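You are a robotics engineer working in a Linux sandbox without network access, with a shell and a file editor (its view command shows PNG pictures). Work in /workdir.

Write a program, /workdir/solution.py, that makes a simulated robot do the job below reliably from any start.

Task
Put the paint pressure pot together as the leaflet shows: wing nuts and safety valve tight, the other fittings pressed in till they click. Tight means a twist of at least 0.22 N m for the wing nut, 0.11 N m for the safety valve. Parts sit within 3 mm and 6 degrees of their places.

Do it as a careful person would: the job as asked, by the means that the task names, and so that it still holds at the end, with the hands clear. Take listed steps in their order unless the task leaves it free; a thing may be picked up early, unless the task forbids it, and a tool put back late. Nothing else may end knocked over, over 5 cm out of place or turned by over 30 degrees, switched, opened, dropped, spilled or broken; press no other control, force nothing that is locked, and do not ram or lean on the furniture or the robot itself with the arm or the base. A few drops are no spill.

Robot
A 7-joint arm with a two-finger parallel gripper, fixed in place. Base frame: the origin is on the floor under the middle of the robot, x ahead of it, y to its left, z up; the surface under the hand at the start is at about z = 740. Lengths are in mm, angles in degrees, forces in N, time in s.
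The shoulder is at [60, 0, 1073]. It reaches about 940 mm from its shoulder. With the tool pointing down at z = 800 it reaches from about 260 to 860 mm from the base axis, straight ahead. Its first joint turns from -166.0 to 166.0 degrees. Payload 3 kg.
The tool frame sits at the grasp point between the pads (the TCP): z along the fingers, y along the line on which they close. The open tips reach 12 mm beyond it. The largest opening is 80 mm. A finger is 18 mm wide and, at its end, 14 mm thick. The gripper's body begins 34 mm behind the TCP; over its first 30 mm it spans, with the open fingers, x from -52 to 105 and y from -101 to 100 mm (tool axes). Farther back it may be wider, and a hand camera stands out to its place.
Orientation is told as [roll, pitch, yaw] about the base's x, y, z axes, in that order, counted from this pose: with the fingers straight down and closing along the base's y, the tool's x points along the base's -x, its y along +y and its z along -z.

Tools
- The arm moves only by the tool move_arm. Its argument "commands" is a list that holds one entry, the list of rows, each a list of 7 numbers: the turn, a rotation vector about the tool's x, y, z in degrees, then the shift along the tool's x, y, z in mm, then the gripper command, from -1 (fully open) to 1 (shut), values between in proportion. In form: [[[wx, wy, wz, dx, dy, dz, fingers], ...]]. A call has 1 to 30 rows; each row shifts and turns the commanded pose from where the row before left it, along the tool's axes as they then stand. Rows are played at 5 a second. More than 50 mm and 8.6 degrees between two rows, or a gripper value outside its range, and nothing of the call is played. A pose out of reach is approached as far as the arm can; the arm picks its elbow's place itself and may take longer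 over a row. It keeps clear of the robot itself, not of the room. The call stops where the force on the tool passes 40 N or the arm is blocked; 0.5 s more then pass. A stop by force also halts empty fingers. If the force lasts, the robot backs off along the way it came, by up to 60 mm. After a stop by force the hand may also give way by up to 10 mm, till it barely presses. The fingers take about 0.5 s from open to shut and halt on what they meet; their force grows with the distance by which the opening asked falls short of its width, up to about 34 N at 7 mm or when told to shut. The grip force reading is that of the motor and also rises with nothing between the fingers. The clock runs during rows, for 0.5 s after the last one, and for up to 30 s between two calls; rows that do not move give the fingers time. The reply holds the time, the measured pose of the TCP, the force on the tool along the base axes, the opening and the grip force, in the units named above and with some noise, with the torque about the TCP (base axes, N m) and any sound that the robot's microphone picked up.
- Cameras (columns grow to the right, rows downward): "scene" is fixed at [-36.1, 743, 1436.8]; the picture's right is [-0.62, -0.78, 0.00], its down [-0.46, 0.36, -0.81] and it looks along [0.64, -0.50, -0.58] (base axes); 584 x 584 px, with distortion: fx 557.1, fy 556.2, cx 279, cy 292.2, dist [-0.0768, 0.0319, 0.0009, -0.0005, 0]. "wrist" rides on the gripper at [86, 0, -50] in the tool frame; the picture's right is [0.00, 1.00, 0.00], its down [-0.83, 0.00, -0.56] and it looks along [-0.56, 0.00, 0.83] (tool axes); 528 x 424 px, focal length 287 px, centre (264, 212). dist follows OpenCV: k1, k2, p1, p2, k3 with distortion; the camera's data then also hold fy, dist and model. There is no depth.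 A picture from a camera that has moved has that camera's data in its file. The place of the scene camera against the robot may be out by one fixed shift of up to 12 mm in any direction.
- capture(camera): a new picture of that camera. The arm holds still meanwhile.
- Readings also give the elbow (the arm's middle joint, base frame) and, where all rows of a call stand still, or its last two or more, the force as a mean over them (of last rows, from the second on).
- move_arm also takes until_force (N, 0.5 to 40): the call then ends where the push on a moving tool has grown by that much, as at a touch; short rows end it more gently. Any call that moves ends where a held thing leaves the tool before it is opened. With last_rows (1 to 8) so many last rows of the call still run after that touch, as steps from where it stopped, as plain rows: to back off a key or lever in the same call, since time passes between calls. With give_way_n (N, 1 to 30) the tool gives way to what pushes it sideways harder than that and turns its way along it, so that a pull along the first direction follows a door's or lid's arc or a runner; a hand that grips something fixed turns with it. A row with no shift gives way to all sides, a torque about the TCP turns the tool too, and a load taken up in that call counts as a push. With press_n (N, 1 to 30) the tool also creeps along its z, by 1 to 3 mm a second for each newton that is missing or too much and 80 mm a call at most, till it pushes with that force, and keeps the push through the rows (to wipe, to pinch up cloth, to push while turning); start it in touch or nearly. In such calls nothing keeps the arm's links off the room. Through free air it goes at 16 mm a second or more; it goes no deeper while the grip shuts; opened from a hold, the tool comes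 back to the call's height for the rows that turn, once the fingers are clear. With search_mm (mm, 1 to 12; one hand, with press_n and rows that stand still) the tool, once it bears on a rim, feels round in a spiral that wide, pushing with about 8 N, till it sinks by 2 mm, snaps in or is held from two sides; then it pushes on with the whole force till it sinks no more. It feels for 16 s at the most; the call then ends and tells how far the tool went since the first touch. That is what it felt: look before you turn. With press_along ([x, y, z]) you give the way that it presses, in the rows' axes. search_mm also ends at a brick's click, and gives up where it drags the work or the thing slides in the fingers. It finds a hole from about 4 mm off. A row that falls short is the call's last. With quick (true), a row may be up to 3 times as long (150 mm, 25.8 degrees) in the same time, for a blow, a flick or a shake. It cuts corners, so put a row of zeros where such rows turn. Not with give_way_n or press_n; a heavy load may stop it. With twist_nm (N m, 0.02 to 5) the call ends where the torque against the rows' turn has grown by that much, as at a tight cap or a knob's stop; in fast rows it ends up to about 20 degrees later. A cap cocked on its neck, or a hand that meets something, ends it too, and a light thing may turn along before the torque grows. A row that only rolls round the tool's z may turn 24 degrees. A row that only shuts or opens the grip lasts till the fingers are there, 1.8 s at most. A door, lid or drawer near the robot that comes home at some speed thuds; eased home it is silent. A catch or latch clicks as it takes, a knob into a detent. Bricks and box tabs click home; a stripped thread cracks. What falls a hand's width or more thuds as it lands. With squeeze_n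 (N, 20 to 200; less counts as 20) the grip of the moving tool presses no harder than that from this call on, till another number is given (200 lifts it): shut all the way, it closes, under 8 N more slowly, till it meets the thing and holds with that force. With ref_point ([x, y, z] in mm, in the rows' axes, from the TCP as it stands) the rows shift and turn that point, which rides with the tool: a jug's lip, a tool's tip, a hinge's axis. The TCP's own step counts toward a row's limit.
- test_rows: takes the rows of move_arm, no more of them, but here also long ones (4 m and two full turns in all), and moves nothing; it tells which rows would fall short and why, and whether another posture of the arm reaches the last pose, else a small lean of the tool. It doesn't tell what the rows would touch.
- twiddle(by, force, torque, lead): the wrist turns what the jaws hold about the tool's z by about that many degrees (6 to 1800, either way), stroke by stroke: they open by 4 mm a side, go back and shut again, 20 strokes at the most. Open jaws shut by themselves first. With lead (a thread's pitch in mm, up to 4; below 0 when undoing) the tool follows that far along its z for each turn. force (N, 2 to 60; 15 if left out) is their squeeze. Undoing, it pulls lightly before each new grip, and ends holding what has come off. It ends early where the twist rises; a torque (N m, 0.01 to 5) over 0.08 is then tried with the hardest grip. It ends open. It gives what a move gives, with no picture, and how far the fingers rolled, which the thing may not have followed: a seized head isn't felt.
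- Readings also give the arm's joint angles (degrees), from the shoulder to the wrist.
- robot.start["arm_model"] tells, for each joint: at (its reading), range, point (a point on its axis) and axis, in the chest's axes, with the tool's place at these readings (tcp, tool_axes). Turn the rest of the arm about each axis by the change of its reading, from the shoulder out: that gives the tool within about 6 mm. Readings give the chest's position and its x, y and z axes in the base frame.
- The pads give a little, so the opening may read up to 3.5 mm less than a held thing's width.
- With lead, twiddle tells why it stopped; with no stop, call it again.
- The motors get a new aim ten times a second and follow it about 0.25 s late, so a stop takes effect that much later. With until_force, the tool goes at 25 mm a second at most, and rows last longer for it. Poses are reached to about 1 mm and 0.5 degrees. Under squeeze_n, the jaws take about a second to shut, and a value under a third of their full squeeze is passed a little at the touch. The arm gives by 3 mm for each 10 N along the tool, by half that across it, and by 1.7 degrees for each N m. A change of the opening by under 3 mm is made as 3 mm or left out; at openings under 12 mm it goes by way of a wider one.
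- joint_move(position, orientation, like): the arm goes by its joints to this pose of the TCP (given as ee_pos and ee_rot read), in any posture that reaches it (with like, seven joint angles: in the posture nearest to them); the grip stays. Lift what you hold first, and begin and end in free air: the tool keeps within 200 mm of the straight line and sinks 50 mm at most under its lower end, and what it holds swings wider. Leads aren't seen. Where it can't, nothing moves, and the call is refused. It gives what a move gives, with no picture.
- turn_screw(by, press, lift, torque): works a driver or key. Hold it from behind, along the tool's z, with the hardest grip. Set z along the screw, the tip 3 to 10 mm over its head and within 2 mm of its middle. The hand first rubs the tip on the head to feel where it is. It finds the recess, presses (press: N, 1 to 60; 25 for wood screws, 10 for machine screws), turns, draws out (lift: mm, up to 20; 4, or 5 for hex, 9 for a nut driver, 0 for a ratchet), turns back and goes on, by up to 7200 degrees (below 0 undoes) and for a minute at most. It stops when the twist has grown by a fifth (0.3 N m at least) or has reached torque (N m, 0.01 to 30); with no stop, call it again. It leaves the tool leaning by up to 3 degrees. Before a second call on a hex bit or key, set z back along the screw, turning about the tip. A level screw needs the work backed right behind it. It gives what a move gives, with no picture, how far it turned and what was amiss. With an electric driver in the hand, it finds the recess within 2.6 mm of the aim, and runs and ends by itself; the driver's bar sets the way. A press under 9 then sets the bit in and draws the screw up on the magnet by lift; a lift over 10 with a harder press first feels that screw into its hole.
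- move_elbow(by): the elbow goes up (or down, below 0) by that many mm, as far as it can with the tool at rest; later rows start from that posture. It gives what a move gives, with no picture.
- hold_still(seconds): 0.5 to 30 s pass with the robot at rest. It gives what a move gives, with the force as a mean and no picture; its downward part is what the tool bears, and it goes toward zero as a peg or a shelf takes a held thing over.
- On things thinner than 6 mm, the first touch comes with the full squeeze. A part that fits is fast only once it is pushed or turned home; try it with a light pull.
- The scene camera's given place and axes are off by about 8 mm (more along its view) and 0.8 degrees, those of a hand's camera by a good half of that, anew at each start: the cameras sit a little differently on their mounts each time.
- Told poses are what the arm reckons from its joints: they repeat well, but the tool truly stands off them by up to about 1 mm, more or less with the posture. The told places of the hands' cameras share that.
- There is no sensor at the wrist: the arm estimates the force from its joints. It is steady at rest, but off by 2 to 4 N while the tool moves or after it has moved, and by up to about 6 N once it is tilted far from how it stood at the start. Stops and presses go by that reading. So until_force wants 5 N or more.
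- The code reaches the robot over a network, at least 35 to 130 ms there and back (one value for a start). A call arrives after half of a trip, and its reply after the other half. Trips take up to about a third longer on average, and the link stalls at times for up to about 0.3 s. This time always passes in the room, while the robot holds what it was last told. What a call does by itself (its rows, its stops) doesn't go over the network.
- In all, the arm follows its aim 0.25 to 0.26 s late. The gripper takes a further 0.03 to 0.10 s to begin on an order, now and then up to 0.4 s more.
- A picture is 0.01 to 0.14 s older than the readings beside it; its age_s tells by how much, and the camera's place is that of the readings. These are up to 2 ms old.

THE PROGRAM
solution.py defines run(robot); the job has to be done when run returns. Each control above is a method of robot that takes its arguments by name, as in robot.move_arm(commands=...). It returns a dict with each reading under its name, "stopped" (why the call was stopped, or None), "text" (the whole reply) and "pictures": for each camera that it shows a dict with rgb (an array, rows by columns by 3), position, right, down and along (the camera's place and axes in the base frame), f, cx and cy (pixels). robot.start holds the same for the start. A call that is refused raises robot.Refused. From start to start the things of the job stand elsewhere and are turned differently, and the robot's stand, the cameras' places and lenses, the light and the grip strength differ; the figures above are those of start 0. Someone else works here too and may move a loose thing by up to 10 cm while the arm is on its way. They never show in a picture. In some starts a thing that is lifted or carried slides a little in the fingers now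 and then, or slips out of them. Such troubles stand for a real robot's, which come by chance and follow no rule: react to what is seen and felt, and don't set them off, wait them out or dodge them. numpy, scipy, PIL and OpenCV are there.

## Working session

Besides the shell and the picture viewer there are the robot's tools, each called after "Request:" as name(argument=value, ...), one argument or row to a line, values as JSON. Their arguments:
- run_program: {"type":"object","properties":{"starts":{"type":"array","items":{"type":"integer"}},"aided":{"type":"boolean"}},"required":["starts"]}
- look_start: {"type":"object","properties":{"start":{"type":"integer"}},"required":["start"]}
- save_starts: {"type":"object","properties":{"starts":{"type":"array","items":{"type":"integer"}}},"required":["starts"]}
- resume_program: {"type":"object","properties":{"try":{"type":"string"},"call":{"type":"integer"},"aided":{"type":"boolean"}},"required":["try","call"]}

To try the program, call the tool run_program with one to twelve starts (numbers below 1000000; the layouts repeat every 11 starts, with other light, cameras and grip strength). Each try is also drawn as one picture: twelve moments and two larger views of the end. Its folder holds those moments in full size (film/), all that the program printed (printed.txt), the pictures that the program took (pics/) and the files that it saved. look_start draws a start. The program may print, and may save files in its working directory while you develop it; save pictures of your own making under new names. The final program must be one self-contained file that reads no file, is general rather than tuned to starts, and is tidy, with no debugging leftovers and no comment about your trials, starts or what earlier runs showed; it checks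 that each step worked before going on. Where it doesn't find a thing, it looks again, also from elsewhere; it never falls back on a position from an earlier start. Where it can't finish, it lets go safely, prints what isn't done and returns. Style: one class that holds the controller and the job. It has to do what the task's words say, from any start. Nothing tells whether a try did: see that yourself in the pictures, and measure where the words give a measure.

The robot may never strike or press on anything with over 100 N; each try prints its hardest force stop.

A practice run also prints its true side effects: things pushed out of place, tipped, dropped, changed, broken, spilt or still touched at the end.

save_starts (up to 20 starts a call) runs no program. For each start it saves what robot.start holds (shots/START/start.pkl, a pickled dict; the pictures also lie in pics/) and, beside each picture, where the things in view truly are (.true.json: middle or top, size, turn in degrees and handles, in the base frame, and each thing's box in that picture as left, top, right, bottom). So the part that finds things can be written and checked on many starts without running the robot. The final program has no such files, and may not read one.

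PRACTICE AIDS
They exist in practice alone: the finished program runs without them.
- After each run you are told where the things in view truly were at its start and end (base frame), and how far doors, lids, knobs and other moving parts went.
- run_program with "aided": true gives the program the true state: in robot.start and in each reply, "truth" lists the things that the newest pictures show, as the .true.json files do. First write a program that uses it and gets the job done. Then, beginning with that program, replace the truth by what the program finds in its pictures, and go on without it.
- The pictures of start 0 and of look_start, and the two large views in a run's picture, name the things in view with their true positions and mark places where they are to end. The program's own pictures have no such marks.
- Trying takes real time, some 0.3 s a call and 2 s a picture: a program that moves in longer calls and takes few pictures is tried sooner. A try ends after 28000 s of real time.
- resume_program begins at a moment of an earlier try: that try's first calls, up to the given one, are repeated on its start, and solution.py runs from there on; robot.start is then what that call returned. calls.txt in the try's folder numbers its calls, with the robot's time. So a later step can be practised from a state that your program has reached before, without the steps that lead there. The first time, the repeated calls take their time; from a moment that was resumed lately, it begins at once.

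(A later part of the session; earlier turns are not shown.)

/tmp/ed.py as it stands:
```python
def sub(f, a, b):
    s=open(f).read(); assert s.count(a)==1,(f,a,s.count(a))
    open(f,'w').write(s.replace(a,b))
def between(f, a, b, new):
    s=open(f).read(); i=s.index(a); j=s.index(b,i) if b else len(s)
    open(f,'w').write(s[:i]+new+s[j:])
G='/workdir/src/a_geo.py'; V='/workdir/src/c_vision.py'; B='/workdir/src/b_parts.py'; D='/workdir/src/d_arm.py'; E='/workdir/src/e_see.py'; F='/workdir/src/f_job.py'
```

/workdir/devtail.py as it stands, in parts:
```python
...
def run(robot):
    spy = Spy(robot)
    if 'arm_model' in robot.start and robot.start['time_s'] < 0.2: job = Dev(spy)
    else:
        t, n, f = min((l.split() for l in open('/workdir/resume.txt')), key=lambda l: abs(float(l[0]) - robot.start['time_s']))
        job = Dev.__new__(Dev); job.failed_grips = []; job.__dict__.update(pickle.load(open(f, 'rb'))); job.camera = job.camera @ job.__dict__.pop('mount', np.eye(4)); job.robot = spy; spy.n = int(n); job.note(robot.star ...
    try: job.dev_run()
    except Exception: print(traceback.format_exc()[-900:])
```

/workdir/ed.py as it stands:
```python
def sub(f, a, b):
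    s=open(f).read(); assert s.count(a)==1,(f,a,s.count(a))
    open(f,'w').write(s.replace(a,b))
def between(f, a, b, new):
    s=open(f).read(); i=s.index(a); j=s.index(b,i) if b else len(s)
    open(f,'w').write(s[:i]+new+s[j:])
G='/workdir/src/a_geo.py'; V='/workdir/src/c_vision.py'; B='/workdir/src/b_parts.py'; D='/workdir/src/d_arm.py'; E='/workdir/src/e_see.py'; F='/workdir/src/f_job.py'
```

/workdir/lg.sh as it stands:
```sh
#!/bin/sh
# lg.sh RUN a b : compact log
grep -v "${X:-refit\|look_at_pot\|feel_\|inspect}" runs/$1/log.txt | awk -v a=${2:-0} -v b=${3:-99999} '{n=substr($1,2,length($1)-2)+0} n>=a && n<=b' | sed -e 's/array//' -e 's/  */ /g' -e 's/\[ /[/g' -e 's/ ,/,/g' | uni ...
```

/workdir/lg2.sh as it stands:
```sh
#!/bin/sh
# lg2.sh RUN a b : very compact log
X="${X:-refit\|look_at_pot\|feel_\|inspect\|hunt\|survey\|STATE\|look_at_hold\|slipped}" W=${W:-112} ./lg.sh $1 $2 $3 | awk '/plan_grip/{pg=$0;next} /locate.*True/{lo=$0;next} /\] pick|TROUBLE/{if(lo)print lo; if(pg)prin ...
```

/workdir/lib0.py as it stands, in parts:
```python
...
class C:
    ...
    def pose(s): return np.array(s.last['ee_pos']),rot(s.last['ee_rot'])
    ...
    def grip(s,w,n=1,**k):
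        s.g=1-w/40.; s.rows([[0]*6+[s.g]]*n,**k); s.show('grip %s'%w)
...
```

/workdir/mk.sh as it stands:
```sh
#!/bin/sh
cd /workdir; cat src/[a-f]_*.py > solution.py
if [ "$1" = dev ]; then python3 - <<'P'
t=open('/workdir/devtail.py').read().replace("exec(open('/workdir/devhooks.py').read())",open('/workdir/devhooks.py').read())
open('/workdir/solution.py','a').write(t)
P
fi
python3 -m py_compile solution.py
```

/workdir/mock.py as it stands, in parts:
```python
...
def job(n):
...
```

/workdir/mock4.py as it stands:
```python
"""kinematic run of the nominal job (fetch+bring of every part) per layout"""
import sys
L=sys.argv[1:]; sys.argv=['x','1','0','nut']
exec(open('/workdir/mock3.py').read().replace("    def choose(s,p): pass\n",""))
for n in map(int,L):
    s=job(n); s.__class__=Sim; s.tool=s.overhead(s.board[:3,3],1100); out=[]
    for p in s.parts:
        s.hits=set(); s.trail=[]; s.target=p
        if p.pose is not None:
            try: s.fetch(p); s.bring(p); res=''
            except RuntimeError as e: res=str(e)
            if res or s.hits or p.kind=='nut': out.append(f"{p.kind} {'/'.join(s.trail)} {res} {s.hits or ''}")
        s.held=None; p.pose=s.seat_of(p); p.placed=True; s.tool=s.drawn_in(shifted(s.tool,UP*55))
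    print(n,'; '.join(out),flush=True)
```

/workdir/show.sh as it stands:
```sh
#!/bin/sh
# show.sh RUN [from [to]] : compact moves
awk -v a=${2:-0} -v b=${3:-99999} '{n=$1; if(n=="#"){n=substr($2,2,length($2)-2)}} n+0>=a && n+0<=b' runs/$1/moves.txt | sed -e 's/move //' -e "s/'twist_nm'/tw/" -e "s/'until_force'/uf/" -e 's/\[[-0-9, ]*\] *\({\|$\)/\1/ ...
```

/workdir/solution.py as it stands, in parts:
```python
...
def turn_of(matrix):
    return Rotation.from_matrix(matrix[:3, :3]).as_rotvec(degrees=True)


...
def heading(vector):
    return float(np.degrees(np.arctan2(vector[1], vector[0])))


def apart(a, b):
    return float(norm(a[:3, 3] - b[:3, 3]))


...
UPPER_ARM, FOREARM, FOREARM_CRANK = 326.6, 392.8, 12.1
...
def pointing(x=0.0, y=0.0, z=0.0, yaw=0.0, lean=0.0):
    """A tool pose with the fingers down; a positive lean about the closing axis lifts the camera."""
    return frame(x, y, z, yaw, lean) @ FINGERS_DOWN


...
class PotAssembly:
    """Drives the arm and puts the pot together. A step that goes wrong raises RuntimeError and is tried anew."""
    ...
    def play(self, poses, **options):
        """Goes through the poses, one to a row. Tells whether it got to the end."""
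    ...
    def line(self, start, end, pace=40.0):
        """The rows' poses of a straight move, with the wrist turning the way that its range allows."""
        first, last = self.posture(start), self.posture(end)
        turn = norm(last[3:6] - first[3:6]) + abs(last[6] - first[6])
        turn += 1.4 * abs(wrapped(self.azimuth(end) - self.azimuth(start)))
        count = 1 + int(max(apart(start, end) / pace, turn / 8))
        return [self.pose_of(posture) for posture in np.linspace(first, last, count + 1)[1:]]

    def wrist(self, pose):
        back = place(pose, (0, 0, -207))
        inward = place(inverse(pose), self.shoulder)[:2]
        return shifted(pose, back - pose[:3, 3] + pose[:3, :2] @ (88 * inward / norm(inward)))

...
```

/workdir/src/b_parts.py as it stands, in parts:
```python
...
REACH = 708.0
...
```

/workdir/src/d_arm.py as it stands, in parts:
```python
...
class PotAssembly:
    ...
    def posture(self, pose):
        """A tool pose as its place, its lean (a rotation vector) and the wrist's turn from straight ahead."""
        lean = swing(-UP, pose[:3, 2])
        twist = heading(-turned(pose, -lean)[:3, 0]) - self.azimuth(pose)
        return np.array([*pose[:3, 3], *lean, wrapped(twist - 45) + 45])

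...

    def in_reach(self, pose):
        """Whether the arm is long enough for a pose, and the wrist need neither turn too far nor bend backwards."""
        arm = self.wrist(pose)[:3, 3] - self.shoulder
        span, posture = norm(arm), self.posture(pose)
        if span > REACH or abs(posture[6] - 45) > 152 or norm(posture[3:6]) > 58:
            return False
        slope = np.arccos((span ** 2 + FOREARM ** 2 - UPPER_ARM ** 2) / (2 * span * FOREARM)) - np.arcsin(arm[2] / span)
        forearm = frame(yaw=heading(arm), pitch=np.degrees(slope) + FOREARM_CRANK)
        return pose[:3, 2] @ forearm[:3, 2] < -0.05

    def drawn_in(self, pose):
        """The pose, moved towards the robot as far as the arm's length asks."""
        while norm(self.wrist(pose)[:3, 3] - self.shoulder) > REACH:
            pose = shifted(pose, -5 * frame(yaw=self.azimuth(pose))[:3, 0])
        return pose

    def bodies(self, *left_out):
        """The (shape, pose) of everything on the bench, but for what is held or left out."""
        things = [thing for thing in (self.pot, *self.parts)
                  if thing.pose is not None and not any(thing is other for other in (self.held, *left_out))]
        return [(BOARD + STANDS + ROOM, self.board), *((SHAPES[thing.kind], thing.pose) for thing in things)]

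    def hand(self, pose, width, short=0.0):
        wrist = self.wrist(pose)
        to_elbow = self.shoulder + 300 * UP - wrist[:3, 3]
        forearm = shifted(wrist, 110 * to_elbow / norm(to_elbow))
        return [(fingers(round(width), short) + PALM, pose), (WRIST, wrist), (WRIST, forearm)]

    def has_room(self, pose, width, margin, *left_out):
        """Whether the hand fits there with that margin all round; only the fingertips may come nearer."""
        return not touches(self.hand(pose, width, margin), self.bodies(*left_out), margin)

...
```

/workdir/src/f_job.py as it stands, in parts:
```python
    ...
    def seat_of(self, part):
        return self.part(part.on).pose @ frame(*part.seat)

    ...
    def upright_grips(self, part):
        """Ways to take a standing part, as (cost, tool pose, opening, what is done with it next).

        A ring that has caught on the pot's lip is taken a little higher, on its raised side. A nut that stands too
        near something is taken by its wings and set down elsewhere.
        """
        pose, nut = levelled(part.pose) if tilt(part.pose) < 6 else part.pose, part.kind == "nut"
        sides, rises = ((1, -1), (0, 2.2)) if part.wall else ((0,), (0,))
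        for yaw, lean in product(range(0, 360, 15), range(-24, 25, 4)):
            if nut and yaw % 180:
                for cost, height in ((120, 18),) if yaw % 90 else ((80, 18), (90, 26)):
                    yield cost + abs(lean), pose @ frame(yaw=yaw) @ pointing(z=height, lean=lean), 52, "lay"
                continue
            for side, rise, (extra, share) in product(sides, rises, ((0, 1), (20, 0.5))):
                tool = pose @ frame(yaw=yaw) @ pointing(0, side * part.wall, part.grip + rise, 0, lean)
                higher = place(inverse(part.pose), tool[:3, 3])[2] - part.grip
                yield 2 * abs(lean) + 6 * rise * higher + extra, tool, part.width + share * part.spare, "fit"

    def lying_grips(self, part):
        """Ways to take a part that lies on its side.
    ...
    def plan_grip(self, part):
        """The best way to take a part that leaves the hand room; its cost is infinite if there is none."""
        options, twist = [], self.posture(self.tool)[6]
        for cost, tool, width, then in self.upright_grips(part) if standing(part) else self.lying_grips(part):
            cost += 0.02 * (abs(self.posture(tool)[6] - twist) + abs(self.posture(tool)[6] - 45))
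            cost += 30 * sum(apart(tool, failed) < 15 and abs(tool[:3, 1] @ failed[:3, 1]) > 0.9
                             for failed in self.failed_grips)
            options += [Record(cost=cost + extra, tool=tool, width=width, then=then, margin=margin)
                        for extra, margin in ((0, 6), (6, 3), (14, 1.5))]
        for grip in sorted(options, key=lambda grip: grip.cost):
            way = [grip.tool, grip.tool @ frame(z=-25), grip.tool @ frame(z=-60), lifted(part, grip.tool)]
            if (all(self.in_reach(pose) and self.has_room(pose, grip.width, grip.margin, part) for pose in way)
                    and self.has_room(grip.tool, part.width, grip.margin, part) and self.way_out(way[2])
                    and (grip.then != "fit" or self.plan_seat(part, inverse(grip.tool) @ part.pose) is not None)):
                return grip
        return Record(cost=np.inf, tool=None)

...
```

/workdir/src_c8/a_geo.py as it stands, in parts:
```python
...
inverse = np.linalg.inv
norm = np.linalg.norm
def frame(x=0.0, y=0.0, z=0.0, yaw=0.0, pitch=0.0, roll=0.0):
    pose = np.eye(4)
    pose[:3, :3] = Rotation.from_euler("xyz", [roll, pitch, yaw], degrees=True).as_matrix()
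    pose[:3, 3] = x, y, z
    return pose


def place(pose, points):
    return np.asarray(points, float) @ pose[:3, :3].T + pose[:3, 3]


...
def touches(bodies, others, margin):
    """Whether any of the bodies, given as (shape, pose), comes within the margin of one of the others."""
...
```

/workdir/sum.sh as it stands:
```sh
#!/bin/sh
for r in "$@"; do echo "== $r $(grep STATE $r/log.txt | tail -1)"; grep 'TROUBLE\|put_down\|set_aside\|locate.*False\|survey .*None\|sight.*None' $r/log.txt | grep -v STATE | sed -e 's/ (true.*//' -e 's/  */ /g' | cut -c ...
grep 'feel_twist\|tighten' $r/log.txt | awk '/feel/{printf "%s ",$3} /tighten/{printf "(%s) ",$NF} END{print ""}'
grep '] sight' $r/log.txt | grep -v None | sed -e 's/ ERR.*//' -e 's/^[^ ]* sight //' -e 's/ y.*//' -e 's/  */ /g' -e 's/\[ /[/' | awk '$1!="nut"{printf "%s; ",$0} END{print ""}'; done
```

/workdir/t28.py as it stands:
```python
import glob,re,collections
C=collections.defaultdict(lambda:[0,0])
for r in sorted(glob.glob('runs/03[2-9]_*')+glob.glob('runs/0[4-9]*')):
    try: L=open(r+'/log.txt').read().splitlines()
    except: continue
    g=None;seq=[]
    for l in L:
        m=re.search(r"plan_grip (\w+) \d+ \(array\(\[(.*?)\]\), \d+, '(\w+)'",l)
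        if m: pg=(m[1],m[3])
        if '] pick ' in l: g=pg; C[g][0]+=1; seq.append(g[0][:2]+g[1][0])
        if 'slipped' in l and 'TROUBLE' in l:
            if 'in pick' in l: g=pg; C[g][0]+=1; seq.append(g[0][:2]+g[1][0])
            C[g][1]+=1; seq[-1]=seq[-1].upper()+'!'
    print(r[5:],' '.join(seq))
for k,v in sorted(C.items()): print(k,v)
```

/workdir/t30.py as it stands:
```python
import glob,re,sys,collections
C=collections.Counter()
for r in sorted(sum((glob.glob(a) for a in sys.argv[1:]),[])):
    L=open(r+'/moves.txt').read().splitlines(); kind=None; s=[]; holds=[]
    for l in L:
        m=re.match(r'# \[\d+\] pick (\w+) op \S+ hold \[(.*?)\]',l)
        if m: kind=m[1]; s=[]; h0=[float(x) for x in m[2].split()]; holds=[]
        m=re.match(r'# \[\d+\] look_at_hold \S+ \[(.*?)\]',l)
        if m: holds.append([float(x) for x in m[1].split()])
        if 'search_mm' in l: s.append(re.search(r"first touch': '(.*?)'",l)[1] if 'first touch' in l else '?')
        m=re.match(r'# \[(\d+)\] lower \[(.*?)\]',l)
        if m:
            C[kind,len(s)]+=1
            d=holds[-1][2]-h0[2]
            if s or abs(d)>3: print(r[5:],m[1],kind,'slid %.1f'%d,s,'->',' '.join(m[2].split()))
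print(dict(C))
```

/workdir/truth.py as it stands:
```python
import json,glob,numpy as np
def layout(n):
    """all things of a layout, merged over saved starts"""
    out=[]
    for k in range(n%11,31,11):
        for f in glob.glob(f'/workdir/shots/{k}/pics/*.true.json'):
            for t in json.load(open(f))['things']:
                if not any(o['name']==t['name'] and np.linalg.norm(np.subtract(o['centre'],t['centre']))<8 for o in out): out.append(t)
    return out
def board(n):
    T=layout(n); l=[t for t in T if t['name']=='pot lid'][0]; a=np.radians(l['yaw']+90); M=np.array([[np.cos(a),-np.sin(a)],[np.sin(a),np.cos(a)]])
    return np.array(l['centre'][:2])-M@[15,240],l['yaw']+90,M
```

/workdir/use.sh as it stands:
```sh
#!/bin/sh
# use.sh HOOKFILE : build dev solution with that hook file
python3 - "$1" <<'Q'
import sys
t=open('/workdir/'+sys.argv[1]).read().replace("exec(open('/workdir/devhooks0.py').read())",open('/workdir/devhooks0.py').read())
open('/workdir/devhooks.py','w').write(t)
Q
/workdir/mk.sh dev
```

```bash
cd /workdir; cat > t35.py <<'E'
from mock import *
import collections
s=job(7)
for p in s.parts:
    if p.kind=='nut': break
    p.pose=s.seat_of(p); p.placed=True
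for (x,y,h) in ((-94,-19,-30),(-92,-45,-30)):
    T=s.board@frame(x,y)@frame(yaw=h+90,roll=90)@frame(z=-11.1); T[2,3]=760.4; p.pose=T; C=collections.Counter()
    for cost,tool,width,then in s.lying_grips(p):
        if norm(s.posture(tool)[3:6])<24 or norm(s.posture(tool)[3:6])>28: continue
        r=norm(place(inverse(s.board),tool[:3,3])[:2])
        if r<105: continue
        why=None
        for k,q in enumerate([tool,tool@frame(z=-25),tool@frame(z=-60)]):
            if not s.in_reach(q): why='reach';break
            H=s.hand(q,width,1.5); B=s.bodies(p)
            hit=[(i,n,j,m) for i,hh in enumerate(H) for j,b in enumerate(B) if touches([hh],[b],1.5) for n,so in enumerate(hh[0]) for m,bo in enumerate(b[0]) if touches([([so],hh[1])],[([bo],b[1])],1.5)]
            if hit: why=(k,*hit) if len(hit)<3 else 'many';break
        C[why]+=1
    print(x,y,C.most_common(7))
E
timeout 550 python3 t35.py
```

```text
-94 -19 [('many', 651), ('reach', 639)]
-92 -45 [('many', 1007), ('reach', 823)]
```

```bash
cd /workdir; python3 - <<'E'
s=open('/workdir/t35.py').read()
s=s.replace("if r<105: continue","out=place(inverse(s.board),tool[:3,3])*(1,1,0)/r\n        if r<105 or (s.board[:3,:3]@out)@tool[:3,2]>-0.42 or tool[2,0]>0: continue")
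s=s.replace("why=(k,*hit) if len(hit)<3 else 'many'","why=(k,*hit[:4])")
open('/workdir/t35.py','w').write(s)
E
timeout 550 python3 t35.py
```

```text
-94 -19 [('reach', 93)]
-92 -45 [('reach', 136)]
```

```bash
cd /workdir; ./mk.sh; cat >> solution.py <<'E'

def run(robot):
    s=PotAssembly(robot)
    def go(*a,**k):
        T=pointing(*a,**k); ok=s.play(s.line(s.tool,T)+[T])
        arm=s.wrist(T)[:3,3]-s.shoulder; span=norm(arm)
        slope = np.arccos((span ** 2 + FOREARM ** 2 - UPPER_ARM ** 2) / (2 * span * FOREARM)) - np.arcsin(arm[2] / span)
        f = frame(yaw=heading(arm), pitch=np.degrees(slope) + FOREARM_CRANK)
        print(a,k,ok,'err %.1f %.1f'%(apart(T,s.tool),norm(turn_of(inverse(T)@s.tool))),'model %.0f'%-np.degrees(np.arcsin(T[:3,2]@f[:3,2])),np.round(s.reply['joint angles']).astype(int).tolist(),s.reply['time_s'])
    go(500,95,1000,0); go(500,95,850,0); go(520,95,830,0,lean=-12); go(520,95,830,0,lean=-27); go(545,95,790,0,lean=-27); go(520,95,830,0,lean=-27); go(500,95,900,0)
    go(520,130,830,-25,lean=-27); go(545,120,790,-25,lean=-27); go(520,130,830,-25,lean=-27); go(500,95,900,0)
    go(520,60,830,30,lean=-27); go(545,70,790,30,lean=-27); go(520,60,830,30,lean=-27); go(500,95,900,0);go(500,95,1000,0)
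E
```

```text
(no output)
```

Request:
run_program(
  starts=[84],
  aided=true,
)

```text
start 84: the program ran to its end; ended at 26 s after 16 calls; force stops 0; side effects: none; picture: runs/041_start84/film.png
truly, at the start (base frame, mm): pot liner middle [760.0, -343.0, 813.0], turned 28.0 degrees; lid gasket middle [696.0, -105.0, 766.0], turned -90.0 degrees; pot lid middle [671.0, 335.0, 782.0], turned -90.0 degrees; wing nut middle [464.0, 465.0, 760.0], turned -76.0 degrees; wing nut middle [578.0, 503.0, 760.0], turned -94.0 degrees; wing nut middle [539.0, 480.0, 760.0], turned 99.0 degrees; wing nut middle [432.0, 54.0, 749.0], turned 103.0 degrees; pickup tube middle [506.0, -75.0, 837.0], turned -90.0 degrees; air regulator middle [506.0, -140.0, 789.0], turned -90.0 degrees; regulator knob middle [522.0, 243.0, 763.0], turned -98.0 degrees; pressure gauge middle [572.0, -79.0, 773.0], turned -167.0 degrees; safety valve middle [506.0, -275.0, 785.0], turned -90.0 degrees; pressure pot middle [656.0, 95.0, 831.0], turned -90.0 degrees; paint pot board middle [621.0, 95.0, 776.0], turned -90.0 degrees
truly, at the end (base frame, mm): pot liner middle [760.0, -343.0, 813.0], turned 28.0 degrees; lid gasket middle [696.0, -105.0, 766.0], turned -90.0 degrees; pot lid middle [671.0, 335.0, 782.0], turned -90.0 degrees; wing nut middle [464.0, 465.0, 760.0], turned -76.0 degrees; wing nut middle [578.0, 503.0, 760.0], turned -94.0 degrees; wing nut middle [539.0, 480.0, 760.0], turned 99.0 degrees; wing nut middle [432.0, 54.0, 749.0], turned 103.0 degrees; pickup tube middle [506.0, -75.0, 837.0], turned -90.0 degrees; air regulator middle [506.0, -140.0, 789.0], turned -90.0 degrees; regulator knob middle [522.0, 243.0, 763.0], turned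 -98.0 degrees; pressure gauge middle [572.0, -79.0, 773.0], turned -167.0 degrees; safety valve middle [506.0, -275.0, 785.0], turned -90.0 degrees; pressure pot middle [656.0, 95.0, 831.0], turned -90.0 degrees; paint pot board middle [621.0, 95.0, 776.0], turned -90.0 degrees
(500, 95, 1000, 0) {} True err 0.8 0.3 model 49 [18, -11, -6, 143, -1, 49, 13] 1.8
(500, 95, 850, 0) {} True err 0.3 0.4 model 24 [18, 9, -6, 147, 1, 25, 11] 3.4
(520, 95, 830, 0) {'lean': -12} True err 0.8 0.3 model 5 [21, 14, -9, 150, -4, 4, 16] 4.6
(520, 95, 830, 0) {'lean': -27} True err 0.9 0.3 model -20 [41, 20, -27, 156, -3, -20, 21] 5.8
(545, 95, 790, 0) {'lean': -27} True err 0.9 0.2 model -23 [34, 30, -22, 149, -6, -23, 24] 7.0
(520, 95, 830, 0) {'lean': -27} True err 1.2 0.2 model -20 [41, 20, -27, 156, -3, -20, 20] 8.1
(500, 95, 900, 0) {} True err 0.7 0.4 model 32 [29, 1, -17, 147, 1, 33, 12] 9.7
(520, 130, 830, -25) {'lean': -27} True err 1.0 0.5 model -7 [68, 25, -55, 146, -60, -2, 105] 12.1
(545, 120, 790, -25) {'lean': -27} True err 0.9 0.3 model -12 [62, 37, -51, 140, -57, -9, 105] 13.3
(520, 130, 830, -25) {'lean': -27} True err 0.2 0.4 model -7 [72, 26, -57, 148, -48, -3, 95] 14.5
(500, 95, 900, 0) {} True err 0.9 0.4 model 32 [31, 1, -19, 147, 1, 32, 11] 16.9
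(520, 60, 830, 30) {'lean': -27} True err 1.1 0.3 model -17 [6, 16, 9, 140, 111, 5, -126] 19.5
(545, 70, 790, 30) {'lean': -27} True err 0.6 0.3 model -21 [10, 25, 4, 132, 120, 6, -136] 20.7
(520, 60, 830, 30) {'lean': -27} True err 0.5 0.6 model -17 [6, 16, 8, 141, 109, 6, -125] 21.9
(500, 95, 900, 0) {} True err 0.6 0.3 model 32 [27, 1, -15, 147, 0, 32, 12] 24.5
(500, 95, 1000, 0) {} True err 0.4 0.3 model 49 [26, -12, -14, 143, -3, 48, 15] 25.9
```

```bash
cd /workdir; cat > /tmp/e4.py <<'E'
exec(open('/tmp/ed.py').read())
between(D,'    def in_reach(','    def drawn_in(','''    def in_reach(self, pose, least_bend=3.0):
        """Whether the arm is long enough for a pose, and the wrist need neither turn too far nor bend backwards."""
        arm = self.wrist(pose)[:3, 3] - self.shoulder
        span, posture = norm(arm), self.posture(pose)
        if span > REACH or abs(posture[6] - 45) > 152 or norm(posture[3:6]) > 58:
            return False
        slope = np.arccos((span ** 2 + FOREARM ** 2 - UPPER_ARM ** 2) / (2 * span * FOREARM)) - np.arcsin(arm[2] / span)
        forearm = frame(yaw=heading(arm), pitch=np.degrees(slope) + FOREARM_CRANK)
        return -pose[:3, 2] @ forearm[:3, 2] > np.sin(np.radians(least_bend))

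''')
sub(F,'''            options += [Record(cost=cost + extra, tool=tool, width=width, then=then, margin=margin)
                        for extra, margin in ((0, 6), (6, 3), (14, 1.5))]''','''            options += [Record(cost=cost + extra, tool=tool, width=width, then=then, margin=margin, bend=bend)
                        for extra, margin, bend in ((0, 6, 3), (6, 3, 3), (14, 1.5, 3), (150, 1.5, -26))]''')
sub(F,'''            if (all(self.in_reach(pose) and self.has_room(pose, grip.width, grip.margin, part) for pose in way)
''','''            if (all(self.in_reach(pose, grip.bend) for pose in way)
                    and all(self.has_room(pose, grip.width, grip.margin, part) for pose in way)
''')
sub(F,"range(-24, 25, 4)","range(-28, 29, 4)")
E
python3 /tmp/e4.py; ./mk.sh
(NEAR=1 timeout 570 python3 mock3.py 1 6 nut 4 > /tmp/a.txt 2>&1 &  NEAR=1 timeout 570 python3 mock3.py 2 6 nut 7 > /tmp/b.txt 2>&1; wait); cut -c1-190 /tmp/a.txt /tmp/b.txt
```

```text
4 r106 [-74. -76.] t124 h-165 [] the hand can't get at the nut  119s
4 r117 [-117.    5.] t124 h-30 ['lay25', 'lay0', 'stand0', 'fit0'] ok  21s
4 r116 [-109.  -40.] t90 h90 ['lay12', 'stand0', 'fit0'] ok  37s
4 r112 [-112.   -4.] t90 h120 ['lay27', 'stand0', 'fit0'] ok  32s
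4 r104 [-39. -97.] t90 h-30 [] the hand can't get at the nut  122s
4 r105 [-48.  93.] t0 h0 [] the hand can't get at the nut  5s
nut {"the hand can't get at the nut": 3, 'ok': 3}
7 r96 [-94. -19.] t90 h-30 ['lay25', 'stand0', 'fit0'] ok  101s
7 r112 [ -38. -106.] t0 h0 [] the hand can't get at the nut  5s
7 r103 [-92. -45.] t124 h-30 ['lay27', 'stand25', 'fit0'] ok  88s
7 r98 [-97.  -7.] t0 h0 [] the hand can't get at the nut  4s
7 r97 [-93.  28.] t0 h0 [] the hand can't get at the nut  4s
7 r112 [ -22. -109.] t0 h0 [] the hand can't get at the nut  5s
nut {'ok': 2, "the hand can't get at the nut": 4}
```

```bash
cd /workdir; sed -i "s/^trace('inspect'.*/&\ntrace('feel_for_seat', lambda s, r, p, *a: (p.kind, s.off_seat(p)))/" devhooks0.py; sed -i "s/job.failed_grips = \[\]; job.__dict__.update(pickle.load(open(f, 'rb')));/job.__dict__.update(pickle.load(open(f, 'rb'))); [vars(p).setdefault('hints', []) for p in job.parts];/" devtail.py; ./use.sh devhooks0.py; (timeout 300 python3 mock4.py 4 7 2>&1 | tail -5 | cut -c1-200)
```

```text
nut {}
4 nut stand0/fit0  ; nut stand0/fit0  ; nut lay0/stand0/fit0  ; nut lay0/stand0/fit0  ; valve fit0  {'load@creep<pick<pick[]'}; tube fit0  {'load@creep<pick<pick[]', 'load@move<travel<leave_edge[]'}; 
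7 nut stand0/fit0  ; nut stand0/fit0  ; nut stand0/fit0  ; nut lay12/stand0/fit0  ; valve fit0  {'load@creep<pick<pick[]'}; tube fit0  {'load@creep<pick<pick[]', 'load@move<travel<leave_edge[]'}; regu
```

Request:
run_program(
  starts=[84,92,99,100,102,105],
  aided=true,
)

```text
start 84: the program ran to its end; ended at 2572 s after 1048 calls; force stops 2, the hardest at 40 N; side effects: none; picture: runs/042_start84/film.png
truly, at the start (base frame, mm): pot liner middle [760.0, -343.0, 813.0], turned 28.0 degrees; lid gasket middle [696.0, -105.0, 766.0], turned -90.0 degrees; pot lid middle [671.0, 335.0, 782.0], turned -90.0 degrees; wing nut middle [464.0, 465.0, 760.0], turned -76.0 degrees; wing nut middle [578.0, 503.0, 760.0], turned -94.0 degrees; wing nut middle [539.0, 480.0, 760.0], turned 99.0 degrees; wing nut middle [432.0, 54.0, 749.0], turned 103.0 degrees; pickup tube middle [506.0, -75.0, 837.0], turned -90.0 degrees; air regulator middle [506.0, -140.0, 789.0], turned -90.0 degrees; regulator knob middle [522.0, 243.0, 763.0], turned -98.0 degrees; pressure gauge middle [572.0, -79.0, 773.0], turned -167.0 degrees; safety valve middle [506.0, -275.0, 785.0], turned -90.0 degrees; pressure pot middle [656.0, 95.0, 831.0], turned -90.0 degrees; paint pot board middle [621.0, 95.0, 776.0], turned -90.0 degrees
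truly, at the end (base frame, mm): pot lid middle [657.0, 95.0, 905.0], turned -91.0 degrees; wing nut middle [598.0, 154.0, 904.0], turned -162.0 degrees; wing nut middle [597.0, 37.0, 904.0], turned 15.0 degrees; wing nut middle [714.0, 36.0, 904.0], turned 23.0 degrees; pressure gauge middle [572.0, -79.0, 773.0], turned -167.0 degrees; blue tester pot middle [681.0, 832.0, 774.0], turned 0.0 degrees
Trouble: the lid slipped out of the fingers
Trouble: the nut slipped out of the fingers
Trouble: the nut went down beside its seat
Trouble: the nut slipped out of the fingers
Trouble: the fingers missed the nut
Trouble: the nut is never where it seemed to be
Trouble: the hand can't get at the nut
Trouble: the hand can't get at the nut
Not done: nut, valve, tube, gauge, regulator, knob.

start 92: the program ran to its end; ended at 1693 s after 897 calls; force stops 0; side effects: none; picture: runs/042_start92/film.png
truly, at the start (base frame, mm): pot liner middle [849.0, -303.0, 813.0], turned 78.0 degrees; lid gasket middle [796.0, -55.0, 766.0], turned -90.0 degrees; pot lid middle [771.0, 385.0, 782.0], turned -90.0 degrees; wing nut middle [646.0, 534.0, 760.0], turned -61.0 degrees; wing nut middle [555.0, 485.0, 760.0], turned -165.0 degrees; wing nut middle [628.0, 438.0, 760.0], turned 35.0 degrees; wing nut middle [568.0, 75.0, 760.0], turned -84.0 degrees; pickup tube middle [606.0, -25.0, 837.0], turned -90.0 degrees; air regulator middle [606.0, -90.0, 789.0], turned -90.0 degrees; regulator knob middle [546.0, 345.0, 763.0], turned 51.0 degrees; pressure gauge middle [696.0, -264.0, 773.0], turned 148.0 degrees; safety valve middle [606.0, -225.0, 785.0], turned -90.0 degrees
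truly, at the end (base frame, mm): pot lid middle [757.0, 146.0, 905.0], turned -91.0 degrees; wing nut middle [814.0, 85.0, 904.0], turned 19.0 degrees; wing nut middle [816.0, 202.0, 904.0], turned -148.0 degrees; wing nut middle [699.0, 205.0, 904.0], turned -170.0 degrees; wing nut middle [697.0, 87.0, 904.0], turned -159.0 degrees; pickup tube middle [758.0, 192.0, 856.0], turned -71.0 degrees; air regulator middle [757.0, 146.0, 940.0], turned -91.0 degrees; regulator knob middle [757.0, 146.0, 971.0], turned 12.0 degrees; pressure gauge middle [756.0, 96.0, 918.0], turned 168.0 degrees; safety valve middle [707.0, 146.0, 919.0], turned -49.0 degrees; pressure pot middle [756.0, 145.0, 831.0], turned -91.0 degrees; paint pot board middle [721.0, 145.0, 776.0], turned -90.0 degrees
Trouble: the nut went down beside its seat
Trouble: the nut slipped out of the fingers
Trouble: the nut slipped out of the fingers
Trouble: the nut slipped out of the fingers
Trouble: the nut slipped out of the fingers
The pot is put together.

start 99: the program ran to its end; ended at 1124 s after 595 calls; force stops 0; side effects: none; picture: runs/042_start99/film.png
truly, at the start (base frame, mm): pot liner middle [776.0, -227.0, 813.0], turned 46.0 degrees; lid gasket middle [746.0, -55.0, 766.0], turned -90.0 degrees; pot lid middle [721.0, 385.0, 782.0], turned -90.0 degrees; wing nut middle [496.0, 532.0, 760.0], turned -108.0 degrees; wing nut middle [507.0, 453.0, 760.0], turned -92.0 degrees; wing nut middle [572.0, 449.0, 760.0], turned 73.0 degrees; wing nut middle [483.0, 608.0, 748.0], turned 17.0 degrees; pickup tube middle [556.0, -25.0, 837.0], turned -90.0 degrees; air regulator middle [556.0, -90.0, 789.0], turned -90.0 degrees; regulator knob middle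 [635.0, -45.0, 763.0], turned 84.0 degrees; pressure gauge middle [493.0, -212.0, 773.0], turned -177.0 degrees; safety valve middle [556.0, -225.0, 785.0], turned -90.0 degrees
truly, at the end (base frame, mm): pot lid middle [706.0, 144.0, 905.0], turned -91.0 degrees; wing nut middle [647.0, 88.0, 904.0], turned 15.0 degrees; wing nut middle [764.0, 86.0, 904.0], turned 18.0 degrees; wing nut middle [648.0, 205.0, 904.0], turned 2.0 degrees; wing nut middle [766.0, 203.0, 904.0], turned 14.0 degrees; pickup tube middle [707.0, 190.0, 856.0], turned -71.0 degrees; air regulator middle [706.0, 144.0, 940.0], turned -91.0 degrees; regulator knob middle [706.0, 144.0, 971.0], turned -26.0 degrees; pressure gauge middle [705.0, 94.0, 918.0], turned -137.0 degrees; safety valve middle [656.0, 145.0, 919.0], turned -41.0 degrees; pressure pot middle [706.0, 145.0, 831.0], turned -91.0 degrees; paint pot board middle [671.0, 145.0, 776.0], turned -90.0 degrees
The pot is put together.

start 100: the program ran to its end; ended at 1219 s after 545 calls; force stops 0; side effects: none; picture: runs/042_start100/film.png
truly, at the start (base frame, mm): pot liner middle [704.0, -323.0, 813.0], turned -51.0 degrees; lid gasket middle [746.0, -105.0, 766.0], turned -90.0 degrees; pot lid middle [721.0, 335.0, 782.0], turned -90.0 degrees; wing nut middle [637.0, 458.0, 760.0], turned 15.0 degrees; wing nut middle [588.0, 400.0, 760.0], turned 95.0 degrees; wing nut middle [576.0, 355.0, 760.0], turned 9.0 degrees; wing nut middle [545.0, 166.0, 760.0], turned -14.0 degrees; pickup tube middle [556.0, -75.0, 837.0], turned -90.0 degrees; air regulator middle [556.0, -140.0, 789.0], turned -90.0 degrees; regulator knob middle [477.0, 59.0, 758.0], turned -180.0 degrees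; pressure gauge middle [497.0, -148.0, 773.0], turned 61.0 degrees; safety valve middle [556.0, -275.0, 785.0], turned -90.0 degrees
truly, at the end (base frame, mm): pot lid middle [707.0, 94.0, 905.0], turned -91.0 degrees; wing nut middle [648.0, 154.0, 904.0], turned 12.0 degrees; wing nut middle [765.0, 35.0, 904.0], turned 26.0 degrees; wing nut middle [647.0, 36.0, 904.0], turned 20.0 degrees; wing nut middle [766.0, 153.0, 904.0], turned 20.0 degrees; pickup tube middle [707.0, 140.0, 856.0], turned -50.0 degrees; air regulator middle [707.0, 94.0, 940.0], turned -101.0 degrees; regulator knob middle [707.0, 94.0, 971.0], turned -146.0 degrees; pressure gauge middle [706.0, 44.0, 918.0], turned 80.0 degrees; safety valve middle [657.0, 95.0, 919.0], turned -41.0 degrees; pressure pot middle [706.0, 95.0, 831.0], turned -91.0 degrees; paint pot board middle [671.0, 95.0, 776.0], turned -90.0 degrees
Trouble: the liner slipped out of the fingers
The pot is put together.

start 102: the program ran to its end; ended at 1209 s after 609 calls; force stops 0; side effects: none; picture: runs/042_start102/film.png
truly, at the start (base frame, mm): pot liner middle [783.0, -254.0, 813.0], turned 149.0 degrees; lid gasket middle [746.0, -55.0, 766.0], turned -90.0 degrees; pot lid middle [721.0, 385.0, 782.0], turned -90.0 degrees; wing nut middle [538.0, 501.0, 760.0], turned -105.0 degrees; wing nut middle [596.0, 537.0, 760.0], turned 95.0 degrees; wing nut middle [575.0, 414.0, 760.0], turned 118.0 degrees; wing nut middle [500.0, 251.0, 760.0], turned 16.0 degrees; pickup tube middle [556.0, -25.0, 837.0], turned -90.0 degrees; air regulator middle [556.0, -90.0, 789.0], turned -90.0 degrees; regulator knob middle [565.0, 357.0, 763.0], turned -62.0 degrees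; pressure gauge middle [483.0, -171.0, 761.0], turned -109.0 degrees; safety valve middle [556.0, -225.0, 785.0], turned -90.0 degrees; pressure pot middle [706.0, 145.0, 831.0], turned -90.0 degrees; paint pot board middle [671.0, 145.0, 776.0], turned -90.0 degrees
truly, at the end (base frame, mm): pot lid middle [706.0, 144.0, 905.0], turned -92.0 degrees; wing nut middle [766.0, 202.0, 904.0], turned 19.0 degrees; wing nut middle [764.0, 85.0, 904.0], turned 22.0 degrees; wing nut middle [646.0, 87.0, 904.0], turned 23.0 degrees; wing nut middle [648.0, 204.0, 904.0], turned -166.0 degrees; pickup tube middle [708.0, 190.0, 856.0], turned -61.0 degrees; air regulator middle [706.0, 144.0, 940.0], turned -91.0 degrees; regulator knob middle [706.0, 144.0, 971.0], turned 36.0 degrees; pressure gauge middle [705.0, 94.0, 918.0], turned -70.0 degrees; safety valve middle [656.0, 146.0, 919.0], turned -75.0 degrees; pressure pot middle [706.0, 144.0, 831.0], turned -91.0 degrees; paint pot board middle [671.0, 145.0, 776.0], turned -90.0 degrees; leaflet middle [1032.0, 339.0, 873.0], turned -91.0 degrees
The pot is put together.

start 105: the program ran to its end; ended at 1114 s after 667 calls; force stops 0; side effects: none; picture: runs/042_start105/film.png
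truly, at the start (base frame, mm): pot liner middle [782.0, -279.0, 813.0], turned -11.0 degrees; lid gasket middle [746.0, -105.0, 766.0], turned -90.0 degrees; pot lid middle [721.0, 335.0, 782.0], turned -90.0 degrees; wing nut middle [600.0, 478.0, 760.0], turned 160.0 degrees; wing nut middle [528.0, 516.0, 760.0], turned -10.0 degrees; wing nut middle [536.0, 345.0, 763.0], turned 0.0 degrees; wing nut middle [492.0, 249.0, 760.0], turned 179.0 degrees; pickup tube middle [556.0, -75.0, 837.0], turned -90.0 degrees; air regulator middle [556.0, -140.0, 789.0], turned -90.0 degrees; regulator knob middle [503.0, 175.0, 763.0], turned -88.0 degrees; pressure gauge middle [538.0, 16.0, 773.0], turned 91.0 degrees; safety valve middle [556.0, -275.0, 785.0], turned -90.0 degrees
truly, at the end (base frame, mm): pot lid middle [706.0, 95.0, 905.0], turned -92.0 degrees; wing nut middle [646.0, 38.0, 904.0], turned 12.0 degrees; wing nut middle [764.0, 35.0, 904.0], turned -161.0 degrees; wing nut middle [649.0, 155.0, 904.0], turned 20.0 degrees; wing nut middle [766.0, 153.0, 904.0], turned 21.0 degrees; pickup tube middle [708.0, 141.0, 856.0], turned -48.0 degrees; air regulator middle [706.0, 95.0, 940.0], turned -102.0 degrees; regulator knob middle [706.0, 95.0, 971.0], turned -91.0 degrees; pressure gauge middle [705.0, 45.0, 918.0], turned 98.0 degrees; safety valve middle [656.0, 97.0, 919.0], turned -42.0 degrees; pressure pot middle [706.0, 95.0, 831.0], turned -91.0 degrees; paint pot board middle [671.0, 95.0, 776.0], turned -90.0 degrees; leaflet middle [1006.0, 317.0, 873.0], turned -95.0 degrees
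The pot is put together.
```

```bash
cd /workdir; N=0 ./sum.sh runs/042* | cut -c1-330; python3 t30.py 'runs/042*'; python3 t28.py | grep '^042'; W=125 ./lg2.sh 042_start84 480 800 | head -50
```

```text
== runs/042_start100 [544] STATE knob t 1216.1 cpu 273
0.58 (2214) 0.59 (2188) 0.60 (2194) 0.68 (2195) 0.61 (1083) 
liner [0.6 -1.1 0.2] t0.2; gasket [-0.8 -0.1 -0.1] t0.1; lid [0.3 0. 0.2] t0.1; valve [0.5 0.5 -0.8] t0.1; tube [0.6 0.1 -0.3] t0.2; gauge [-0. -0.1 0. ] t0.1; regulator [0.8 1. -0.6] t0.5; knob [-1.2 -1.7 0.4] t0.8; 
== runs/042_start102 [608] STATE knob t 1206.8 cpu 266
0.66 (2207) 0.76 (2190) 0.63 (2192) 0.58 (2195) 0.64 (1097) 
liner [-0.6 1.3 -0.2] t0.1; gasket [0.4 0.2 -0.1] t0.0; lid [0.5 0.3 -0.2] t0.0; valve [-0.4 -0.1 0.3] t0.0; tube [0.7 0.6 -0.3] t0.2; gauge [-0.3 -0.2 -0.3] t0.5; regulator [0.5 0.7 -0.4] t0.6; knob [-1.3 -1.6 -0.4] t0.5; 
== runs/042_start105 [666] STATE knob t 1111.2 cpu 206
0.49 (2205) 0.59 (2191) 0.84 (2198) 0.64 (2194) 0.79 (1084) 
liner [0.7 -0.4 -0.1] t0.1; gasket [0.5 0.6 0.1] t0.1; lid [0. 0. 0.] t0.1; valve [-0.1 0.1 -0.1] t0.1; tube [0.4 0.2 -0.3] t0.2; gauge [-0.3 -0.2 -0.4] t0.7; regulator [0.5 0.7 -0.3] t0.3; knob [-0.6 -1.8 -0.1] t0.8; 
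== runs/042_start84 [430] STATE nut t 811.9 cpu 211
0.56 (2212) 0.38 0.64 (2189) 0.71 (2196) 
liner [1.1 -0.8 -0. ] t0.2; gasket [-0.6 -0.4 -0.5] t0.3; lid [0.9 -0.2 0.1] t0.1; 
== runs/042_start92 [896] STATE knob t 1690.1 cpu 572
0.73 (2214) 0.37 0.66 (2196) 0.72 (2200) 0.61 (2185) 0.57 (1090) 
liner [-0.6 0.2 -0.1] t0.1; gasket [-0.1 -0.7 -0.1] t0.0; lid [-0. -0. 0.1] t0.1; valve [0.1 0.3 -0.6] t0.3; tube [0.4 1. -0.9] t0.0; gauge [0.1 -0.1 0.2] t0.2; regulator [0.8 1.2 -0.9] t0.7; knob [-1.3 -2. -0.4] t0.9; 
== runs/042_start99 [594] STATE knob t 1121.3 cpu 192
0.77 (2225) 0.36 0.90 (2194) 0.69 (2200) 0.61 (2197) 0.01 0.95 (1084) 
liner [0.3 0.2 0.1] t0.2; gasket [0.3 -0.4 -0.4] t0.2; lid [-0. 0. 0.2] t0.1; valve [-0.1 0. -0.2] t0.2; tube [0.1 1. -0.9] t0.1; gauge [-0.1 0.1 -0.1] t0.1; regulator [0.5 1.1 -0.4] t0.8; knob [-1. -1.7 -0.6] t0.5; 
042_start102 156 nut slid -0.6 ['[-1.1, -1.3, -8.8]'] -> -1.9 -2.7 8.3
042_start102 417 nut slid -0.9 ['[-2.1, 1.0, -9.5]'] -> -1.8 -0.5 8.
042_start105 166 nut slid -0.8 ['[-1.7, -2.4, -9.4]'] -> -1.6 -2.6 8.2
042_start105 659 knob slid -0.8 ['[-0.2, -0.3, -7.6]'] -> -0. -1.1 0.8
042_start92 217 nut slid -0.3 ['[-3.4, -4.8, -7.9]'] -> -0. 0. 7.1
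042_start92 411 nut slid 1.2 ['[-2.2, -2.1, -9.3]'] -> -1.9 -2.3 8.6
042_start92 889 knob slid -0.2 ['[-0.9, -0.6, -8.7]'] -> -0.9 -1.3 0.9
042_start99 587 knob slid 0.0 ['[-1.0, -0.8, -8.4]'] -> -1. -1.2 1.
{('liner', 0): 6, ('gasket', 0): 6, ('lid', 0): 6, ('nut', 0): 18, ('valve', 0): 5, ('tube', 0): 5, ('gauge', 0): 5, ('regulator', 0): 5, ('knob', 0): 2, ('nut', 1): 5, ('knob', 1): 3}
042_start100 LIF! lif gaf lif nus nuf nus nuf nus nuf nul nus nuf vaf tuf gaf ref knf
042_start102 lif gaf lif nus nuf nus nuf nus nuf nul nus nuf vaf tuf gaf ref knf
042_start105 lif gaf lif nuf nus nuf nul nus nuf nul nus nuf vaf tuf gaf ref knf
042_start84 lif gaf LIF! lif nus nuf nus nuf nus nuf NUL! nus nus NUF!
042_start92 lif gaf lif nus nuf NUS! nus nus nus NUF! nuf nul nus NUF! NUF! nul nus nuf nul nuf vaf tuf gaf ref knf
042_start99 lif gaf lif nus nuf nus nuf nus nuf nus nuf vaf tuf gaf ref knf
[486] locate nut True [540 357 760] t91 y66 ERR [0 0 -0] (true t90 y67.0)
[486] plan_grip nut 46 ([553, 351, 764, 0, -0, 0, 130]), 53, 'stand', 1.5)
[495] pick nut op 39 hold [-14 -2 4] [0, 0, 0]
[504] stand_up [546 334 752 ] t0 y-130.5
[508] locate nut True [549 334 753 ] t1 y31 ERR [-0 -1 1] (true t0 y31.0)
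[508] plan_grip nut 1 ([549, 334, 769, 0, -0, 0, -3]), 36, 'fit', 6)
[517] pick nut op 16 hold [0 0 16] [-0, 0, -1]
[526] bring [0 -0 20 ] t0 y62.6
[576] look_for nut [590 -94 758] t86 y-91 ERR [-17 -131 -145] (true t0 y15.0)
[581] locate nut True [585 -87 763] t92 y-47 ERR [-20 -132 -141] (true t0 y15.0)
[581] plan_grip nut 146 ([584, -116, 767, 18, 17, -0, 146]), 54, 'lay', 3)
[589] TROUBLE in pick the fingers missed the nut
[621] look_for nut [502 -304 782] t91 y178 ERR [-94 -330 -121] (true t0 y15.0)
[629] locate nut False None 
[657] look_for nut [500 -306 752] t3 y7 ERR [-96 -343 -140] (true t0 y15.0)
[661] locate nut False None 
[690] look_for nut [590 -95 760] t87 y-90 ERR [-17 -132 -142] (true t0 y15.0)
[695] locate nut False None 
[724] look_for nut [739 154 904] t83 y-5 ERR [24 108 1] (true t0 y23.0)
[728] locate nut False None 
[740] look_for nut [572 150 898] t106 y-33 ERR [-29 -13 -8] (true t0 y-162.0)
[744] locate nut False None 
[771] look_for nut [593 280 773] t163 y77 ERR [1 0 -0] (true t0 y84.0)
[776] locate nut False None 
```

```bash
cd /workdir; grep 'TROUBLE' runs/042_start84/log.txt runs/042_start92/log.txt | cut -c10-100; ./show.sh 042_start84 526 541 | grep -v 'refit\|capture' | cut -c1-200
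```

```text
start84/log.txt:[123] TROUBLE in bring the lid slipped out of the fingers
start84/log.txt:[443] TROUBLE in pick the nut slipped out of the fingers
start84/log.txt:[543] TROUBLE in feel_for_seat the nut went down beside its seat
start84/log.txt:[545] TROUBLE in put_down the nut slipped out of the fingers
start84/log.txt:[589] TROUBLE in pick the fingers missed the nut
start92/log.txt:[205] TROUBLE in feel_for_seat the nut went down beside its seat
start92/log.txt:[266] TROUBLE in stand_up the nut slipped out of the fingers
start92/log.txt:[364] TROUBLE in pick the nut slipped out of the fingers
start92/log.txt:[512] TROUBLE in bring the nut slipped out of the fingers
start92/log.txt:[538] TROUBLE in bring the nut slipped out of the fingers
526 2  t 1003.5 [716.0, 149.9, 931.6] [0.0, 1.0, 59.2] F [0.2, -0.7, 0.0] T [0.09, 0.03, -0.07] op 15.9 28.8 
# [526] bring [ 0.4 -0.3 20. ] t0.4 y62.6
527 7 {uf: 7} t 1005.3 [716.2, 150.0, 927.3] [-0.4, 0.9, 59.2] F [0.8, -0.1, 1.1] T [-0.09, 0.13, 0.04] op 15.9 28.9 {'row 6: the force on the tool changed by as much as was asked; the 
528 4 {uf: 7} t 1006.7 [716.0, 150.3, 927.3] [-0.4, 0.9, 59.2] F [0.1, -0.3, 1.2] T [-0.02, 0.12, 0.02] op 15.9 29.1 {'row 4: the force on the tool changed by as much as was asked; the 
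529 4 {uf: 7} t 1008.2 [716.0, 150.2, 927.3] [-0.4, 0.9, 59.2] F [0.4, -0.5, 1.2] T [-0.03, 0.17, 0.01] op 15.9 29.3 {'row 4: the force on the tool changed by as much as was asked; the 
# [532] look_at_hold 0.32 [-2.3 -0.  18.5] [-0.1 -1.   0. ] ERR [ 1.1  0.8 -1.2] (true t1 y50.0)
# [532] look_at_pot [656.5  94.4 752. ] t0.0 y-1.1 ERR [ 0.5 -0.7 -0.5] (true t0 y-91.0)
533 2  t 1011.0 [715.2, 149.6, 930.1] [-0.1, 1.3, 59.2] F [0.7, -0.6, -0.5] T [0.0, 0.22, -0.01] op 15.9 29.2 
534 2  t 1012.0 [714.9, 150.8, 931.3] [0.0, 0.6, 59.2] F [0.4, -0.8, 0.5] T [-0.01, 0.2, -0.09] op 15.9 29.1 
535 2  t 1013.0 [716.1, 149.9, 930.3] [-0.1, 1.3, 59.2] F [0.6, -0.7, 0.1] T [0.04, 0.32, -0.05] op 15.9 28.7 
536 2  t 1014.0 [715.0, 151.2, 930.7] [0.0, 0.6, 59.7] F [1.0, -1.4, 0.5] T [0.09, 0.35, -0.09] op 15.9 28.9 
537 6 {uf: 7} t 1015.7 [715.3, 150.3, 927.5] [-0.3, 0.9, 59.7] F [0.9, -1.8, 1.3] T [-0.12, 0.36, 0.04] op 15.9 28.9 {'row 5: the force on the tool changed by as much as was asked; the 
538 4 {uf: 7} t 1017.1 [715.2, 150.4, 927.5] [-0.3, 0.8, 59.4] F [0.5, -1.6, 1.3] T [-0.04, 0.38, 0.02] op 15.9 28.7 {'row 4: the force on the tool changed by as much as was asked; the 
539 4 {uf: 7} t 1018.4 [715.2, 150.4, 927.5] [-0.2, 1.0, 59.4] F [0.1, -2.1, 1.6] T [-0.01, 0.28, 0.03] op 15.9 29.0 {'row 4: the force on the tool changed by as much as was asked; the 
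540 3 {'press_along': [-0.017452406437283515, 0.0034901197721058453, 0.999841603742075], 'press_n': 5, 'search_mm': 3} t 1022.1 [715.3, 152.4, 917.7] [0.2, 1.4, 59.9] F [2.2, -1.0, -0.1
```

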